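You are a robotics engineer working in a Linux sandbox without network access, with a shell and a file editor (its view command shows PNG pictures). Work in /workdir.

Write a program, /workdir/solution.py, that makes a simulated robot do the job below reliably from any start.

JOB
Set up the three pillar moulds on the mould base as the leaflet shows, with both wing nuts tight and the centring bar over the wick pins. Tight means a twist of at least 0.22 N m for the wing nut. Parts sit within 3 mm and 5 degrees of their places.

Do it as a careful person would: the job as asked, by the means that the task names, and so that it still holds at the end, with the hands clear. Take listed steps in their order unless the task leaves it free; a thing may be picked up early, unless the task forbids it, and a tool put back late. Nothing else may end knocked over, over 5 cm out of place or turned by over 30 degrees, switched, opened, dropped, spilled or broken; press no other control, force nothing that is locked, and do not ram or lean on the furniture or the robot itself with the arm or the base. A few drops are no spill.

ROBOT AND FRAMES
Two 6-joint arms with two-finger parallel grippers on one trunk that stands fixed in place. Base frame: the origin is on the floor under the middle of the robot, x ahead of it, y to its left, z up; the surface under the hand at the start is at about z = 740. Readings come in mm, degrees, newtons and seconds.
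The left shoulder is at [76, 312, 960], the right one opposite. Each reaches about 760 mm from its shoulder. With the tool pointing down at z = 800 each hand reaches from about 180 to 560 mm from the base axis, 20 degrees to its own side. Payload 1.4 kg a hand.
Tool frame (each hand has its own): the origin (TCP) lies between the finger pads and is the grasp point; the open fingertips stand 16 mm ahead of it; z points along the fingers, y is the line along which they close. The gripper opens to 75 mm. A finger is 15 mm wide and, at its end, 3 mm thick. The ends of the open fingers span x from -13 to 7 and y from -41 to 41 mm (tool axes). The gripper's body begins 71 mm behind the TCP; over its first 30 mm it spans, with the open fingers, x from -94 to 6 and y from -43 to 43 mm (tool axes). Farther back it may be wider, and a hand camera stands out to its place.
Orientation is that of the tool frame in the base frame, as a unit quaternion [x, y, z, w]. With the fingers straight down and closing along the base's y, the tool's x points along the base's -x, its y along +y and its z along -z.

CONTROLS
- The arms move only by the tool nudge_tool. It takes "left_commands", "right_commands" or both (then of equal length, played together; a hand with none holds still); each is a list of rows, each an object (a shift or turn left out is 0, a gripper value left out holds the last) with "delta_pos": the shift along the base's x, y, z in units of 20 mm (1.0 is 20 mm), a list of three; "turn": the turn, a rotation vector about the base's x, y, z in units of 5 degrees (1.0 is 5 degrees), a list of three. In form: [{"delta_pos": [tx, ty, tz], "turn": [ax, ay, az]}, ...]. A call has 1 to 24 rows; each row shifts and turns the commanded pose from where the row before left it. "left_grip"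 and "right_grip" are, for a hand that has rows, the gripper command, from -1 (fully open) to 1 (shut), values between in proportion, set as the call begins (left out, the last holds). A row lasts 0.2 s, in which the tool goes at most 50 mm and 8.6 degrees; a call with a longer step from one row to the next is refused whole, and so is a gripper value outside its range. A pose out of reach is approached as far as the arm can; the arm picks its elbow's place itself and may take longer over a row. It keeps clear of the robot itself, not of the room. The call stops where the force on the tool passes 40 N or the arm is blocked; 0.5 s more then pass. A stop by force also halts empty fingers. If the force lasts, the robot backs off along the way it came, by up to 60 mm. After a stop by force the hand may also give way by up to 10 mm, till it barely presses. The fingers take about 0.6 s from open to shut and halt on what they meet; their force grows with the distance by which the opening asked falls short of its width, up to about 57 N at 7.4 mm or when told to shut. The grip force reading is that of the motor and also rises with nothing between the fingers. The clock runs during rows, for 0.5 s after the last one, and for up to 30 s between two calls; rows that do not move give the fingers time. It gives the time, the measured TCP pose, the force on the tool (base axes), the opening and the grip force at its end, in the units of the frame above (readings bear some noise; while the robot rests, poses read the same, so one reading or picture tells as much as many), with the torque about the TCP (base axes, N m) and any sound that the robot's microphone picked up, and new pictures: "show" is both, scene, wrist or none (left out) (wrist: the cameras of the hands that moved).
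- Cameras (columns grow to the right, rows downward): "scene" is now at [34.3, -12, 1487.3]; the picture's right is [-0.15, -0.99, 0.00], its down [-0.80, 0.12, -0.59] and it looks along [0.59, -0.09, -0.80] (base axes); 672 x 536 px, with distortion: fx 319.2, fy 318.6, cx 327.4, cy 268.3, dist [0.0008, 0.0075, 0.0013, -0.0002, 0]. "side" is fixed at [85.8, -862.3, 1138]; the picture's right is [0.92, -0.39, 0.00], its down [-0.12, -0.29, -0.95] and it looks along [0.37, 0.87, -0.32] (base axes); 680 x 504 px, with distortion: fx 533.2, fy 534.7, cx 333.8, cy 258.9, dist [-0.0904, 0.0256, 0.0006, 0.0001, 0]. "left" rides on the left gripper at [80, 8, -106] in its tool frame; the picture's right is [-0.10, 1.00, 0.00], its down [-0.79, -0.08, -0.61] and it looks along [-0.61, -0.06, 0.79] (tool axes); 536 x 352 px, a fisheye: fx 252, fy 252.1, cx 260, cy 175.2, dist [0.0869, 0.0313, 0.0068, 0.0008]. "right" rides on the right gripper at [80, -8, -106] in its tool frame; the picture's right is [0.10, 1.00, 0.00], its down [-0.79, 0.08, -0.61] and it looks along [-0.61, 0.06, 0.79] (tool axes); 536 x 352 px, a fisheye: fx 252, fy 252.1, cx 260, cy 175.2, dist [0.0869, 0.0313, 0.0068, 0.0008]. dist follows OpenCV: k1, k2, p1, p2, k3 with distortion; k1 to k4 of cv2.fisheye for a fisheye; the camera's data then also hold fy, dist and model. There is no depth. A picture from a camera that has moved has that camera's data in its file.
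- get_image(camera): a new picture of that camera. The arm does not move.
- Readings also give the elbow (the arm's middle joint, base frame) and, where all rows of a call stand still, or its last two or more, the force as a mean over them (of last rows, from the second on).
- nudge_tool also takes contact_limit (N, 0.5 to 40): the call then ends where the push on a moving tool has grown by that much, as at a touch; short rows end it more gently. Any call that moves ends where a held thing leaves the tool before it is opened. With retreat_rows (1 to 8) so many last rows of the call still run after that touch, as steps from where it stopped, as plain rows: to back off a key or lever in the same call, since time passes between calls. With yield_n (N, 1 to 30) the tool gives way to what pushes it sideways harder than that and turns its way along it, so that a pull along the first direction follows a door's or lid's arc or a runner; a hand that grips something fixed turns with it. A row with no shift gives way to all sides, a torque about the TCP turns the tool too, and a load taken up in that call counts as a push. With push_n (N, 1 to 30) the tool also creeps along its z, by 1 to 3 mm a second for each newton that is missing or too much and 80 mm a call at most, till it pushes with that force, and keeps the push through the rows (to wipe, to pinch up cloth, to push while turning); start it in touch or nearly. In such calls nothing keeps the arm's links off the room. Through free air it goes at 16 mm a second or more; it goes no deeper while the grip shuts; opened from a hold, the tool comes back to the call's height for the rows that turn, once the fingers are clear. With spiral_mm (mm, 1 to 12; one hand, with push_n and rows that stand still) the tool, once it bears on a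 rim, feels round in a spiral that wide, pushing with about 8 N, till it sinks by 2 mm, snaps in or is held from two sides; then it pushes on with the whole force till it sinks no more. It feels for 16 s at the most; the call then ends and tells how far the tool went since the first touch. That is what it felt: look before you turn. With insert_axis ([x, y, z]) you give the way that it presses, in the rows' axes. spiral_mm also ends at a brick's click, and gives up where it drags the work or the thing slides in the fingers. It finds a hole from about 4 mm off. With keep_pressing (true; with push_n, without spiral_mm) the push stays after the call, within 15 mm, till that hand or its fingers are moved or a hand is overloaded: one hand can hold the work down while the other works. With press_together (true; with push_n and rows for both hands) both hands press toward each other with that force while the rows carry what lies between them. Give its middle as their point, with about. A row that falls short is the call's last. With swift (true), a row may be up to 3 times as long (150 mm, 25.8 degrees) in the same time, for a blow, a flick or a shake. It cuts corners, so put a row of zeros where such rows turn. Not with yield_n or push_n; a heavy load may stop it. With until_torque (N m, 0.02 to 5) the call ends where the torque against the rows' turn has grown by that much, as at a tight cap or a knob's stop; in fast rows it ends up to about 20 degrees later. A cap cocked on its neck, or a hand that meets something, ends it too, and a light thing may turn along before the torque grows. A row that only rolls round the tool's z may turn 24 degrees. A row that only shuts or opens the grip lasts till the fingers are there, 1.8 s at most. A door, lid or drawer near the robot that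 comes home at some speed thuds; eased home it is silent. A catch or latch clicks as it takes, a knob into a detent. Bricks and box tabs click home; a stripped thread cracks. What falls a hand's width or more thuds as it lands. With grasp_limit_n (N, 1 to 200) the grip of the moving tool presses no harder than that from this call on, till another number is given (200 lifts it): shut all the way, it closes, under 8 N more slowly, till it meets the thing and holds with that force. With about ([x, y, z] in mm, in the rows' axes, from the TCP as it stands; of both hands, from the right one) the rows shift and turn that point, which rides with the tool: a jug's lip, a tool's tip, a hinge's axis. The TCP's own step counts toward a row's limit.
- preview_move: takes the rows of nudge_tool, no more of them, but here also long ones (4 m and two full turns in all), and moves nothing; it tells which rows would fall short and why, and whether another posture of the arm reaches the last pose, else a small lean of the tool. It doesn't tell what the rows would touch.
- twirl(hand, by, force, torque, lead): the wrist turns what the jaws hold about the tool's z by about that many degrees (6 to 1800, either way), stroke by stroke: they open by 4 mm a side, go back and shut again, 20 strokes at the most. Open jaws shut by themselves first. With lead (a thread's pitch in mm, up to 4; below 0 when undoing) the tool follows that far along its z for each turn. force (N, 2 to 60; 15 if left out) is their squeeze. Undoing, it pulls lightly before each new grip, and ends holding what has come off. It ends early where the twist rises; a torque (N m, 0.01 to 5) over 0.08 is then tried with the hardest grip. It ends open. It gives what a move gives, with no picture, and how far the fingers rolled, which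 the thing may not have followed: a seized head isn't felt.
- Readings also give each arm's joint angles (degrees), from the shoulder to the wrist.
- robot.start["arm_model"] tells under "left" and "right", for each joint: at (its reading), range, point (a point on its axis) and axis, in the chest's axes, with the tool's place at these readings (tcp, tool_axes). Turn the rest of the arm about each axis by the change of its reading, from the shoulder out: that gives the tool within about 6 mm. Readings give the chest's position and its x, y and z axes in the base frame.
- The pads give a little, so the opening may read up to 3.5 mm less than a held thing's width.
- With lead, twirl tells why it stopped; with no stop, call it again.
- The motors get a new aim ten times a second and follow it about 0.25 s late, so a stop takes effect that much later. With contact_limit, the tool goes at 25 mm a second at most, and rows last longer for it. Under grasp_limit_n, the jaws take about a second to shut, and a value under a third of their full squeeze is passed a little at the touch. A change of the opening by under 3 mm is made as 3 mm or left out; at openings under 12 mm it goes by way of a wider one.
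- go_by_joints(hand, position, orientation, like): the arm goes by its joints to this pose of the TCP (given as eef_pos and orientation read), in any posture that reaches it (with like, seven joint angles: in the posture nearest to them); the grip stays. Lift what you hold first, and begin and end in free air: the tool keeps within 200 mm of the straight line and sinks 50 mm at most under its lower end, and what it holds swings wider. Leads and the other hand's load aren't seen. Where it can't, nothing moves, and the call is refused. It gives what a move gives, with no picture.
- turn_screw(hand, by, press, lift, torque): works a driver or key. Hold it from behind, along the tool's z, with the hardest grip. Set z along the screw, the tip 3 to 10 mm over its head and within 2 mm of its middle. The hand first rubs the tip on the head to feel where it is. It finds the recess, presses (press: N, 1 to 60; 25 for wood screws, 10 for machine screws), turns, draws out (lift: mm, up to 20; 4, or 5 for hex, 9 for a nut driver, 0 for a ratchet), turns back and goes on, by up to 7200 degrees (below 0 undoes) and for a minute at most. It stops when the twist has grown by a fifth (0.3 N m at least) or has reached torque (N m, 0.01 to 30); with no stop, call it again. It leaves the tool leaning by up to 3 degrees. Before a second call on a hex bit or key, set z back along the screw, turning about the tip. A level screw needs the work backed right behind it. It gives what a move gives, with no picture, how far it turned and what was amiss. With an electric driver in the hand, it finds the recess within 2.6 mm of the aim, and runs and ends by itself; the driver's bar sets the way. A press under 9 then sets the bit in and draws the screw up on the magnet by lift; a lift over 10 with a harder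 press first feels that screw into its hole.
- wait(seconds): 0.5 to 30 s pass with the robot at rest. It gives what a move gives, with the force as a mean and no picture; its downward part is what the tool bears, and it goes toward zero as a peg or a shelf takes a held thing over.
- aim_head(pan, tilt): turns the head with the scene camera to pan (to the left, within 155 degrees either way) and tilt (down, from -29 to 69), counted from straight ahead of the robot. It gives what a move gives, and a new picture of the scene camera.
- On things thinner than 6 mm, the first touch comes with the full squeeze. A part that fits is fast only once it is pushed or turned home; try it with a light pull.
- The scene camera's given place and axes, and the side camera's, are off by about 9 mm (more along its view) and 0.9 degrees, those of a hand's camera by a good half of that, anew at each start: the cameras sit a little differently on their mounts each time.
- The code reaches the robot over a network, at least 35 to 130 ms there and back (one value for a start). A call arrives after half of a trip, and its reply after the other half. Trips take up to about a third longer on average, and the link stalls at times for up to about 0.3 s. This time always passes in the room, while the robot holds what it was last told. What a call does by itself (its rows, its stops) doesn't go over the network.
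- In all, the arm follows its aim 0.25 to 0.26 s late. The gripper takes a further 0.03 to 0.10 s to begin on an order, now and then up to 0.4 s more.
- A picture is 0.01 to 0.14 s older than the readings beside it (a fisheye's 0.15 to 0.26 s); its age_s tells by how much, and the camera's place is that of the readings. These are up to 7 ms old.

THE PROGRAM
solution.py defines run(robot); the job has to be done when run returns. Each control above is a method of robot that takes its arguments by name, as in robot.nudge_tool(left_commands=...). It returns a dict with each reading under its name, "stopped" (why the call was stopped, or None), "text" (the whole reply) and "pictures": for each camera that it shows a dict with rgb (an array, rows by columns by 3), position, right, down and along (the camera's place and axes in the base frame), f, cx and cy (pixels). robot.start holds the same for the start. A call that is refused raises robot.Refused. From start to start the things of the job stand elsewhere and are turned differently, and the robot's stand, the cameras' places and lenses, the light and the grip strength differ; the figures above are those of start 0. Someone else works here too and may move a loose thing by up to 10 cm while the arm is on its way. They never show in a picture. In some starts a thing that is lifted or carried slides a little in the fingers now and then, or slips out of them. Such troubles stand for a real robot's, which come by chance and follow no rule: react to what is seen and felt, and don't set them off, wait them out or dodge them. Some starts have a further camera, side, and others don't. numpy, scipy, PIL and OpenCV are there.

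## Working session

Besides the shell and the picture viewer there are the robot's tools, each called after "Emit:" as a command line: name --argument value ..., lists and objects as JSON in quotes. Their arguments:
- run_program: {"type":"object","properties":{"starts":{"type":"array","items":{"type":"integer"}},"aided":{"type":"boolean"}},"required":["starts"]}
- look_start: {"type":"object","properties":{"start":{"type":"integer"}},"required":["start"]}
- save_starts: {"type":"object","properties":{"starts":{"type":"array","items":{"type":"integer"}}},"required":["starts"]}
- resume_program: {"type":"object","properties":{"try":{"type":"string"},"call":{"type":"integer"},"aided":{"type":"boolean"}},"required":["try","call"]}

Start 0 reads:
time: 0.0
left_eef_pos: [250.0, 480.2, 1011.5]
left_orientation: [-0.001, 1.0, 0.008, 0.001]
left_force: [0.6, 0.4, -0.8]
left_ft_torque: [0.01, -0.01, -0.03]
left_opening: 75.0
left_gripper_force: 0.0
left_joint angles: [-37.2, 4.9, 0.0, 92.4, 82.2, 90.7, -37.1]
left_elbow: [94.0, 326.1, 1223.0]
right_eef_pos: [262.2, -75.7, 1013.3]
right_orientation: [-0.002, 1.0, 0.0, 0.001]
right_force: [-0.5, 0.9, 0.5]
right_ft_torque: [0.02, 0.01, 0.02]
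right_opening: 75.0
right_gripper_force: 0.1
right_joint angles: [42.4, 13.9, 0.0, 81.4, 84.6, 90.1, 42.2]
right_elbow: [122.0, -244.0, 1216.0]
chest position: [-0.1, -0.1, 959.8]
chest axes: [[1.0, 0.0, 0.0], [0.0, 1.0, 0.0], [0.0, 0.0, 1.0]]
head pan, tilt: [-8.5, 53.5]
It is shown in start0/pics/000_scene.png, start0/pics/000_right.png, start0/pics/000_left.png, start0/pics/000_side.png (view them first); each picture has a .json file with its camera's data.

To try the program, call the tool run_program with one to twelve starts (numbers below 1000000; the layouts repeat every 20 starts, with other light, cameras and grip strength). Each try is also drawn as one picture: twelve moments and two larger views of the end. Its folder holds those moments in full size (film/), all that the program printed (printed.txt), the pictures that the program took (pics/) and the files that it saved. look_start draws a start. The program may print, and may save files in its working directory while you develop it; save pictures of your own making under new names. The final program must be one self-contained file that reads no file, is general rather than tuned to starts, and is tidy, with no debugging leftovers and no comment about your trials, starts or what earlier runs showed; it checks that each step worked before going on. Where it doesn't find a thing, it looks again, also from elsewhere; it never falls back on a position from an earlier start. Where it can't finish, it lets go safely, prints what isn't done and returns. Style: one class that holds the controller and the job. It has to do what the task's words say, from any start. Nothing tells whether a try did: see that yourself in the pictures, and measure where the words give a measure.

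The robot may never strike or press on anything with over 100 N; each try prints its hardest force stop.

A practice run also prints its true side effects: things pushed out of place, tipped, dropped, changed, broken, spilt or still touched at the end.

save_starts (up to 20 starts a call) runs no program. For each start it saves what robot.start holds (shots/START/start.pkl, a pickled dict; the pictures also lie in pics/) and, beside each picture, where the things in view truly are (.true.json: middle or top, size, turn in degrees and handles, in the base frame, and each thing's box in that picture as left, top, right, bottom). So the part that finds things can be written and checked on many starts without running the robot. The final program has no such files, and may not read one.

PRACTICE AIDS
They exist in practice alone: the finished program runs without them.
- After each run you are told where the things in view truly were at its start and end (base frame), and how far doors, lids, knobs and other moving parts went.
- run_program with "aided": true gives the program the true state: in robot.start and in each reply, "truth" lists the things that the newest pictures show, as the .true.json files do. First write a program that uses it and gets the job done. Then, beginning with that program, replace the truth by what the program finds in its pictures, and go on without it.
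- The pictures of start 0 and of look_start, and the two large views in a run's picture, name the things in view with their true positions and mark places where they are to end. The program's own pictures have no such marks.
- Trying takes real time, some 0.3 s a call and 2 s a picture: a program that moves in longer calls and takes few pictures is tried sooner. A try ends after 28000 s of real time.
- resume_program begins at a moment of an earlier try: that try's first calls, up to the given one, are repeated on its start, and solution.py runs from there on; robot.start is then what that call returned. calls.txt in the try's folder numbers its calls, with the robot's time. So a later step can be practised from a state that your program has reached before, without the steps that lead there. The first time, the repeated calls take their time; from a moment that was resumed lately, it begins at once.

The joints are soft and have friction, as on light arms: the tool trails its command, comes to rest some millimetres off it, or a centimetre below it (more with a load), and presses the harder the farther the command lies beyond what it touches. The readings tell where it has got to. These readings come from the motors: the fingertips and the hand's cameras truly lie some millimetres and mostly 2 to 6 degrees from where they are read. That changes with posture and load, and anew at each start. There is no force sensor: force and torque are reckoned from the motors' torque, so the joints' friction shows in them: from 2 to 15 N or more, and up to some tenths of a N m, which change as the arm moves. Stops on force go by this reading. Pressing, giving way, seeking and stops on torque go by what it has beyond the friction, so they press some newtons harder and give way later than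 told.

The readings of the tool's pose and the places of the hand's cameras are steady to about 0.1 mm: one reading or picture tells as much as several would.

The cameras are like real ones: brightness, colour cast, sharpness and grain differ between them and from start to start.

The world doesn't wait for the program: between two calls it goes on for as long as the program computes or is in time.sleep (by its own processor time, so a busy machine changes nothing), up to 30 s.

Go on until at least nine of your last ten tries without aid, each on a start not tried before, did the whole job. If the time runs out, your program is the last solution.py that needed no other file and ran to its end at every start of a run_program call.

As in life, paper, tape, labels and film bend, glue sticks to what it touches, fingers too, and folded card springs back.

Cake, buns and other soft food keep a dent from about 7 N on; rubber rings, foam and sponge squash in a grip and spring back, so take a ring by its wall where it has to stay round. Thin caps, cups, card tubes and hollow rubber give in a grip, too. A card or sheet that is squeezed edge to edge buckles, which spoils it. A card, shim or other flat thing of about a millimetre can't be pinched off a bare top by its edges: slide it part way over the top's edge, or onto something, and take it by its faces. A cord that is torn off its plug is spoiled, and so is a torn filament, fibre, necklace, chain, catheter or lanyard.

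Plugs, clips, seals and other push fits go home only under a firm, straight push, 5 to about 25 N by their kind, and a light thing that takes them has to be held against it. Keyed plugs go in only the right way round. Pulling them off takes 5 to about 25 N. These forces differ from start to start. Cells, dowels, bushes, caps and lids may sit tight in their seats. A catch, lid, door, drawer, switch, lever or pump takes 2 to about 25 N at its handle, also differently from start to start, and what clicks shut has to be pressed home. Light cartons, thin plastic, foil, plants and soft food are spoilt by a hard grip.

```bash
cd /workdir; ls -laR . | head -50; cat start0/pics/*.json; nproc; python3 -V; pip list 2>/dev/null | head -50
```

```text
.:
total 16
drwxr-xr-x  4 agent agent 4096 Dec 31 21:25 .
drwxr-xr-x 22 root  root  4096 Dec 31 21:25 ..
drwxr-xr-x  2 agent agent 4096 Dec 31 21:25 pics
drwxr-xr-x  3 agent agent 4096 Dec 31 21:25 start0

./pics:
total 8
drwxr-xr-x 2 agent agent 4096 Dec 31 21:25 .
drwxr-xr-x 4 agent agent 4096 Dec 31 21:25 ..

./start0:
total 12
drwxr-xr-x 3 agent agent 4096 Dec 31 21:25 .
drwxr-xr-x 4 agent agent 4096 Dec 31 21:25 ..
drwxr-xr-x 2 agent agent 4096 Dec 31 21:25 pics

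./start0/pics:
total 1536
drwxr-xr-x 2 agent agent   4096 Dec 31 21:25 .
drwxr-xr-x 3 agent agent   4096 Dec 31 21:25 ..
-rw-r--r-- 1 agent agent    272 Jan  1  1970 000_left.json
-rw-r--r-- 1 agent agent 276015 Jan  1  1970 000_left.png
-rw-r--r-- 1 agent agent    272 Jan  1  1970 000_right.json
-rw-r--r-- 1 agent agent 273186 Jan  1  1970 000_right.png
-rw-r--r-- 1 agent agent    272 Jan  1  1970 000_scene.json
-rw-r--r-- 1 agent agent 523585 Jan  1  1970 000_scene.png
-rw-r--r-- 1 agent agent    273 Jan  1  1970 000_side.json
-rw-r--r-- 1 agent agent 468475 Jan  1  1970 000_side.png
{"position": [170.2, 486.0, 1118.0], "right": [0.0962, 0.9952, 0.0158], "down": [0.7871, -0.0858, 0.6109], "along": [0.6093, -0.0463, -0.7916], "f": 252.0, "cx": 260.0, "cy": 175.2, "fy": 252.1, "dist": [0.0869, 0.0313, 0.0068, 0.0008], "model": "fisheye", "age_s": 0.217}{"position": [182.6, -83.2, 1119.7], "right": [-0.0989, 0.9951, -0.0001], "down": [0.7859, 0.0782, 0.6133], "along": [0.6103, 0.0606, -0.7898], "f": 252.0, "cx": 260.0, "cy": 175.2, "fy": 252.1, "dist": [0.0869, 0.0313, 0.0068, 0.0008], "model": "fisheye", "age_s": 0.194}{"position": [34.3, -12.0, 1487.3], "right": [-0.1477, -0.989, 0.0], "down": [-0.7952, 0.1188, -0.5945], "along": [0.588, -0.0878, -0.8041], "f": 319.2, "cx": 327.4, "cy": 268.3, "fy": 318.6, "dist": [0.0008, 0.0075, 0.0013, -0.0002, 0], "model": "radial", "age_s": 0.026}{"position": [85.8, -862.3, 1138.0], "right": [0.9195, -0.3932, 0.0], "down": [-0.1246, -0.2914, -0.9484], "along": [0.3729, 0.8721, -0.317], "f": 533.2, "cx": 333.8, "cy": 258.9, "fy": 534.7, "dist": [-0.0904, 0.0256, 0.0006, 0.0001, 0], "model": "radial", "age_s": 0.032}2
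Python 3.13.15
```

View /workdir/start0/pics/000_scene.png

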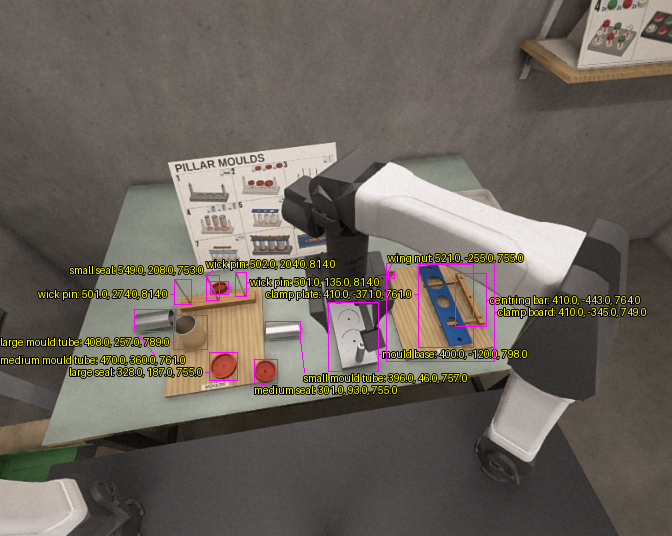

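View /workdir/start0/pics/000_right.png

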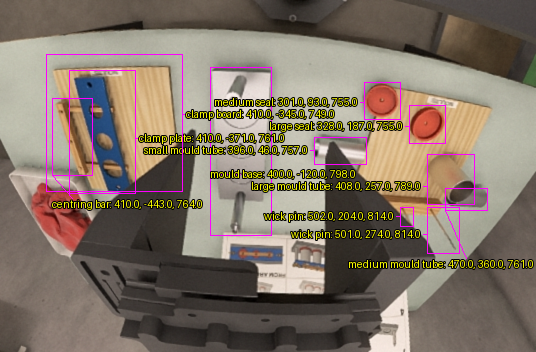

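View /workdir/start0/pics/000_left.png

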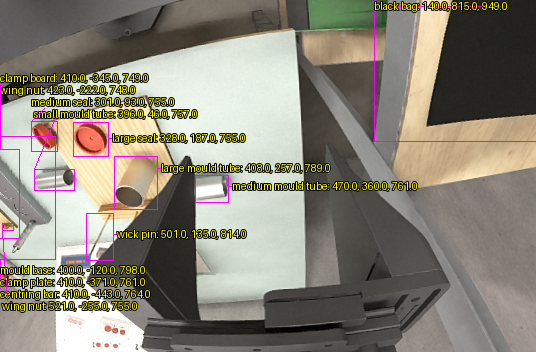

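View /workdir/start0/pics/000_side.png

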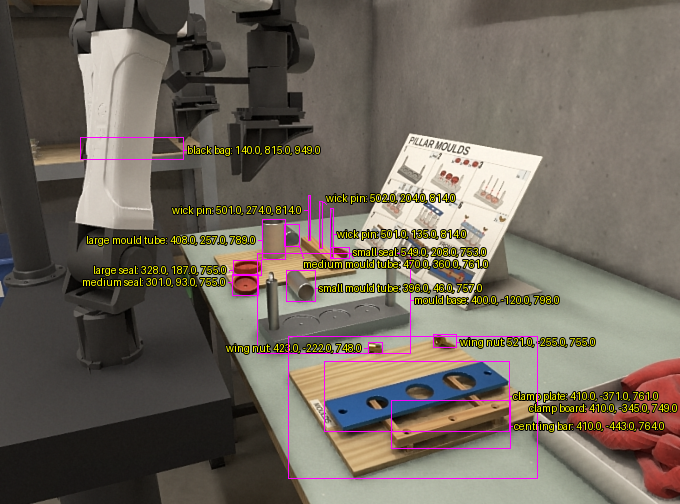

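Emit:
save_starts --starts '[0,1,2,3,4,5,6,7,8,9,10,11,12,13,14,15,16,17,18,19]'

```text
shots/0: start.pkl, pics/000_scene.true.json, pics/000_right.true.json, pics/000_left.true.json, pics/000_side.true.json
shots/1: start.pkl, pics/000_scene.true.json, pics/000_right.true.json, pics/000_left.true.json, pics/000_side.true.json
shots/2: start.pkl, pics/000_scene.true.json, pics/000_right.true.json, pics/000_left.true.json, pics/000_side.true.json
shots/3: start.pkl, pics/000_scene.true.json, pics/000_right.true.json, pics/000_left.true.json, pics/000_side.true.json
shots/4: start.pkl, pics/000_scene.true.json, pics/000_right.true.json, pics/000_left.true.json, pics/000_side.true.json
shots/5: start.pkl, pics/000_scene.true.json, pics/000_right.true.json, pics/000_left.true.json, pics/000_side.true.json
shots/6: start.pkl, pics/000_scene.true.json, pics/000_right.true.json, pics/000_left.true.json, pics/000_side.true.json
shots/7: start.pkl, pics/000_scene.true.json, pics/000_right.true.json, pics/000_left.true.json, pics/000_side.true.json
shots/8: start.pkl, pics/000_scene.true.json, pics/000_right.true.json, pics/000_left.true.json, pics/000_side.true.json
shots/9: start.pkl, pics/000_scene.true.json, pics/000_right.true.json, pics/000_left.true.json, pics/000_side.true.json
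shots/10: start.pkl, pics/000_scene.true.json, pics/000_right.true.json, pics/000_left.true.json, pics/000_side.true.json
shots/11: start.pkl, pics/000_scene.true.json, pics/000_right.true.json, pics/000_left.true.json, pics/000_side.true.json
shots/12: start.pkl, pics/000_scene.true.json, pics/000_right.true.json, pics/000_left.true.json, pics/000_side.true.json
shots/13: start.pkl, pics/000_scene.true.json, pics/000_right.true.json, pics/000_left.true.json, pics/000_side.true.json
shots/14: start.pkl, pics/000_scene.true.json, pics/000_right.true.json, pics/000_left.true.json, pics/000_side.true.json
shots/15: start.pkl, pics/000_scene.true.json, pics/000_right.true.json, pics/000_left.true.json, pics/000_side.true.json
shots/16: start.pkl, pics/000_scene.true.json, pics/000_right.true.json, pics/000_left.true.json, pics/000_side.true.json
shots/17: start.pkl, pics/000_scene.true.json, pics/000_right.true.json, pics/000_left.true.json, pics/000_side.true.json
shots/18: start.pkl, pics/000_scene.true.json, pics/000_right.true.json, pics/000_left.true.json, pics/000_side.true.json
shots/19: start.pkl, pics/000_scene.true.json, pics/000_right.true.json, pics/000_left.true.json, pics/000_side.true.json
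```

```bash
cd /workdir; ls shots/0 shots/0/pics; cat shots/0/pics/000_scene.true.json; echo; python3 -c "
import pickle
d=pickle.load(open('shots/0/start.pkl','rb'))
for k,v in d.items():
    if k=='pictures':
        for c,p in v.items(): print(c,{a:(b if a!='rgb' else b.shape) for a,b in p.items()})
    else: print(k,repr(v))
"; python3 -c "
import numpy,scipy,cv2,PIL
print(numpy.__version__,scipy.__version__,cv2.__version__,PIL.__version__)"; python3 -c "import matplotlib"; free -g
```

```text
shots/0:
pics
start.pkl

shots/0/pics:
000_left.json
000_left.png
000_left.true.json
000_right.json
000_right.png
000_right.true.json
000_scene.json
000_scene.png
000_scene.true.json
000_side.json
000_side.png
000_side.true.json
{"time_s": 0.0, "things": [{"name": "mould base", "centre": [400.0, -120.0, 798.0], "size": [240.0, 84.0, 116.0], "yaw": -178.0, "tilt": 0, "foot_top_z": [740.0, 856.0], "box": [328, 302, 378, 371]}, {"name": "small seal", "centre": [549.0, 208.0, 753.0], "size": [41.0, 41.0, 13.0], "yaw": -70.0, "tilt": 19, "foot_top_z": [738.0, 768.0], "box": [210, 281, 228, 294]}, {"name": "wick pin", "centre": [501.0, 274.0, 814.0], "size": [4.0, 4.0, 126.0], "yaw": -90.0, "tilt": 1, "foot_top_z": [751.0, 877.0], "box": [174, 279, 191, 304]}, {"name": "small mould tube", "centre": [396.0, 46.0, 757.0], "size": [33.0, 33.0, 80.0], "yaw": -2.0, "tilt": 90, "foot_top_z": [733.0, 780.0], "box": [265, 321, 300, 339]}, {"name": "medium seal", "centre": [301.0, 93.0, 755.0], "size": [49.0, 49.0, 13.0], "yaw": -111.0, "tilt": 22, "foot_top_z": [737.0, 773.0], "box": [254, 359, 277, 383]}, {"name": "wick pin", "centre": [502.0, 204.0, 814.0], "size": [4.0, 4.0, 126.0], "yaw": -90.0, "tilt": 1, "foot_top_z": [751.0, 877.0], "box": [206, 275, 219, 300]}, {"name": "medium mould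 tube", "centre": [470.0, 360.0, 761.0], "size": [41.0, 41.0, 80.0], "yaw": -179.0, "tilt": 90, "foot_top_z": [740.0, 781.0], "box": [134, 309, 175, 331]}, {"name": "large seal", "centre": [328.0, 187.0, 755.0], "size": [57.0, 57.0, 13.0], "yaw": 122.0, "tilt": 0, "foot_top_z": [749.0, 762.0], "box": [209, 352, 237, 380]}, {"name": "wick pin", "centre": [501.0, 135.0, 814.0], "size": [4.0, 4.0, 126.0], "yaw": -90.0, "tilt": 1, "foot_top_z": [751.0, 877.0], "box": [235, 272, 246, 296]}, {"name": "large mould tube", "centre": [408.0, 257.0, 789.0], "size": [49.0, 49.0, 80.0], "yaw": -85.0, "tilt": 0, "foot_top_z": [749.0, 829.0], "box": [173, 315, 207, 349]}, {"name": "clamp plate", "centre": [410.0, -371.0, 761.0], "size": [236.0, 56.0, 6.0], "yaw": 0.0, "tilt": 0, "foot_top_z": [758.0, 764.0], "box": [418, 264, 473, 347]}, {"name": "centring bar", "centre": [410.0, -443.0, 764.0], "size": [152.0, 16.0, 12.0], "yaw": -1.0, "tilt": 0, "foot_top_z": [758.0, 770.0], "box": [455, 273, 486, 326]}, {"name": "wing nut", "centre": [423.0, -222.0, 748.0], "size": [39.0, 15.0, 20.0], "yaw": 66.0, "tilt": 92, "foot_top_z": [735.0, 761.0]}, {"name": "wing nut", "centre": [521.0, -255.0, 755.0], "size": [39.0, 15.0, 20.0], "yaw": 103.0, "tilt": 116, "foot_top_z": [744.0, 766.0], "box": [388, 271, 394, 278]}, {"name": "black bag", "centre": [140.0, 815.0, 949.0], "corners": [[8.0, 1020.0, 948.0], [8.0, 620.0, 948.0], [272.0, 620.0, 951.0], [272.0, 1020.0, 948.0]], "top_z": 951.0, "own_corners": [[8.0, 620.0, 948.0], [272.0, 620.0, 951.0], [272.0, 1020.0, 948.0], [8.0, 1020.0, 948.0]], "lies_open": 1.0}, {"name": "clamp board", "centre": [410.0, -345.0, 749.0], "size": [220.0, 260.0, 18.0], "yaw": -90.0, "tilt": 0, "foot_top_z": [740.0, 758.0], "box": [386, 263, 494, 361]}]}
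stopped None
text 'time: 0.0\nleft_eef_pos: [250.0, 480.2, 1011.5]\nleft_orientation: [-0.001, 1.0, 0.008, 0.001]\nleft_force: [0.6, 0.4, -0.8]\nleft_ft_torque: [0.01, -0.01, -0.03]\nleft_opening: 75.0\nleft_gripper_force: 0.0\nleft_joint angles: [-37.2, 4.9, 0.0, 92.4, 82.2, 90.7, -37.1]\nleft_elbow: [94.0, 326.1, 1223.0]\nright_eef_pos: [262.2, -75.7, 1013.3]\nright_orientation: [-0.002, 1.0, 0.0, 0.001]\nright_force: [-0.5, 0.9, 0.5]\nright_ft_torque: [0.02, 0.01, 0.02]\nright_opening: 75.0\nright_gripper_force: 0.1\nright_joint angles: [42.4, 13.9, 0.0, 81.4, 84.6, 90.1, 42.2]\nright_elbow: [122.0, -244.0, 1216.0]\nchest position: [-0.1, -0.1, 959.8]\nchest axes: [[1.0, 0.0, 0.0], [0.0, 1.0, 0.0], [0.0, 0.0, 1.0]]\nhead pan, tilt: [-8.5, 53.5]'
time 0.0
left_eef_pos [250.0, 480.2, 1011.5]
left_orientation [-0.001, 1.0, 0.008, 0.001]
left_force [0.6, 0.4, -0.8]
left_ft_torque [0.01, -0.01, -0.03]
left_opening 75.0
left_gripper_force 0.0
left_joint angles [-37.2, 4.9, 0.0, 92.4, 82.2, 90.7, -37.1]
left_elbow [94.0, 326.1, 1223.0]
right_eef_pos [262.2, -75.7, 1013.3]
right_orientation [-0.002, 1.0, 0.0, 0.001]
right_force [-0.5, 0.9, 0.5]
right_ft_torque [0.02, 0.01, 0.02]
right_opening 75.0
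right_gripper_force 0.1
right_joint angles [42.4, 13.9, 0.0, 81.4, 84.6, 90.1, 42.2]
right_elbow [122.0, -244.0, 1216.0]
chest position [-0.1, -0.1, 959.8]
chest axes [[1.0, 0.0, 0.0], [0.0, 1.0, 0.0], [0.0, 0.0, 1.0]]
head pan, tilt [-8.5, 53.5]
scene {'position': array([  34.3,  -12. , 1487.3]), 'right': array([-0.1477, -0.989 ,  0.    ]), 'down': array([-0.7952,  0.1188, -0.5945]), 'along': array([ 0.588 , -0.0878, -0.8041]), 'f': 319.2, 'cx': 327.4, 'cy': 268.3, 'fy': 318.6, 'dist': array([ 0.0008,  0.0075,  0.0013, -0.0002,  0.    ]), 'model': 'radial', 'age_s': 0.026, 'rgb': (536, 672, 3)}
right {'position': array([ 182.6,  -83.2, 1119.7]), 'right': array([-9.890e-02,  9.951e-01, -1.000e-04]), 'down': array([0.7859, 0.0782, 0.6133]), 'along': array([ 0.6103,  0.0606, -0.7898]), 'f': 252.0, 'cx': 260.0, 'cy': 175.2, 'fy': 252.1, 'dist': array([0.0869, 0.0313, 0.0068, 0.0008]), 'model': 'fisheye', 'age_s': 0.194, 'rgb': (352, 536, 3)}
left {'position': array([ 170.2,  486. , 1118. ]), 'right': array([0.0962, 0.9952, 0.0158]), 'down': array([ 0.7871, -0.0858,  0.6109]), 'along': array([ 0.6093, -0.0463, -0.7916]), 'f': 252.0, 'cx': 260.0, 'cy': 175.2, 'fy': 252.1, 'dist': array([0.0869, 0.0313, 0.0068, 0.0008]), 'model': 'fisheye', 'age_s': 0.217, 'rgb': (352, 536, 3)}
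side {'position': array([  85.8, -862.3, 1138. ]), 'right': array([ 0.9195, -0.3932,  0.    ]), 'down': array([-0.1246, -0.2914, -0.9484]), 'along': array([ 0.3729,  0.8721, -0.317 ]), 'f': 533.2, 'cx': 333.8, 'cy': 258.9, 'fy': 534.7, 'dist': array([-0.0904,  0.0256,  0.0006,  0.0001,  0.    ]), 'model': 'radial', 'age_s': 0.032, 'rgb': (504, 680, 3)}
arm_model {'left': {'at': [-37.21, 4.85, 0.0, 92.39, 82.16, 90.7, -37.08], 'range': [[-148.0, 173.0], [-88.0, 118.0], [0.0, 0.0], [2.0, 175.0], [-88.0, 88.0], [2.0, 178.0], [-118.0, 118.0]], 'point': [[60.0, 300.0, -40.9], [75.9, 312.1, 0.0], [75.9, 312.1, 0.0], [93.7, 325.6, 263.1], [293.3, 477.1, 291.7], [325.4, 501.5, 218.1], [294.0, 478.2, 182.4]], 'axis': [[0.0, 0.0, -1.0], [-0.6047, 0.7964, 0.0], [0.0, 0.0, 0.0], [-0.6047, 0.7964, 0.0], [-0.6047, 0.7964, 0.0], [0.7964, 0.6047, 0.0104], [-0.0009, -0.016, 0.9999]], 'slides': [False, False, False, False, False, False, False], 'tcp': [250.1, 480.2, 51.4], 'tool_axes': [[-1.0, -0.0023, -0.001], [-0.0024, 0.9999, 0.016], [0.0009, 0.016, -0.9999]]}, 'right': {'at': [42.37, 13.87, 0.0, 81.44, 84.59, 90.1, 42.21], 'range': [[-148.0, 173.0], [-88.0, 118.0], [0.0, 0.0], [2.0, 175.0], [-88.0, 88.0], [2.0, 178.0], [-118.0, 118.0]], 'point': [[60.0, -300.0, -40.9], [74.8, -286.5, 0.0], [74.8, -286.5, 0.0], [121.5, -243.9, 256.3], [305.9, -75.7, 293.4], [335.2, -49.0, 219.4], [306.1, -75.6, 184.1]], 'axis': [[0.0, 0.0, 1.0], [-0.6739, 0.7388, 0.0], [0.0, 0.0, 0.0], [-0.6739, 0.7388, 0.0], [-0.6739, 0.7388, 0.0], [-0.7388, -0.6739, -0.0017], [0.0024, -0.0001, -1.0]], 'slides': [False, False, False, False, False, False, False], 'tcp': [262.4, -75.8, 53.0], 'tool_axes': [[-1.0, -0.0028, -0.0024], [-0.0028, 1.0, -0.0001], [0.0024, -0.0001, -1.0]]}}
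2.3.5 1.16.1 4.12.0 12.3.0
               total        used        free      shared  buff/cache   available
Mem:               3           0           3           0           0           3
Swap:              0           0           0Traceback (most recent call last):
  File "<string>", line 1, in <module>
    import matplotlib
ModuleNotFoundError: No module named 'matplotlib'
```

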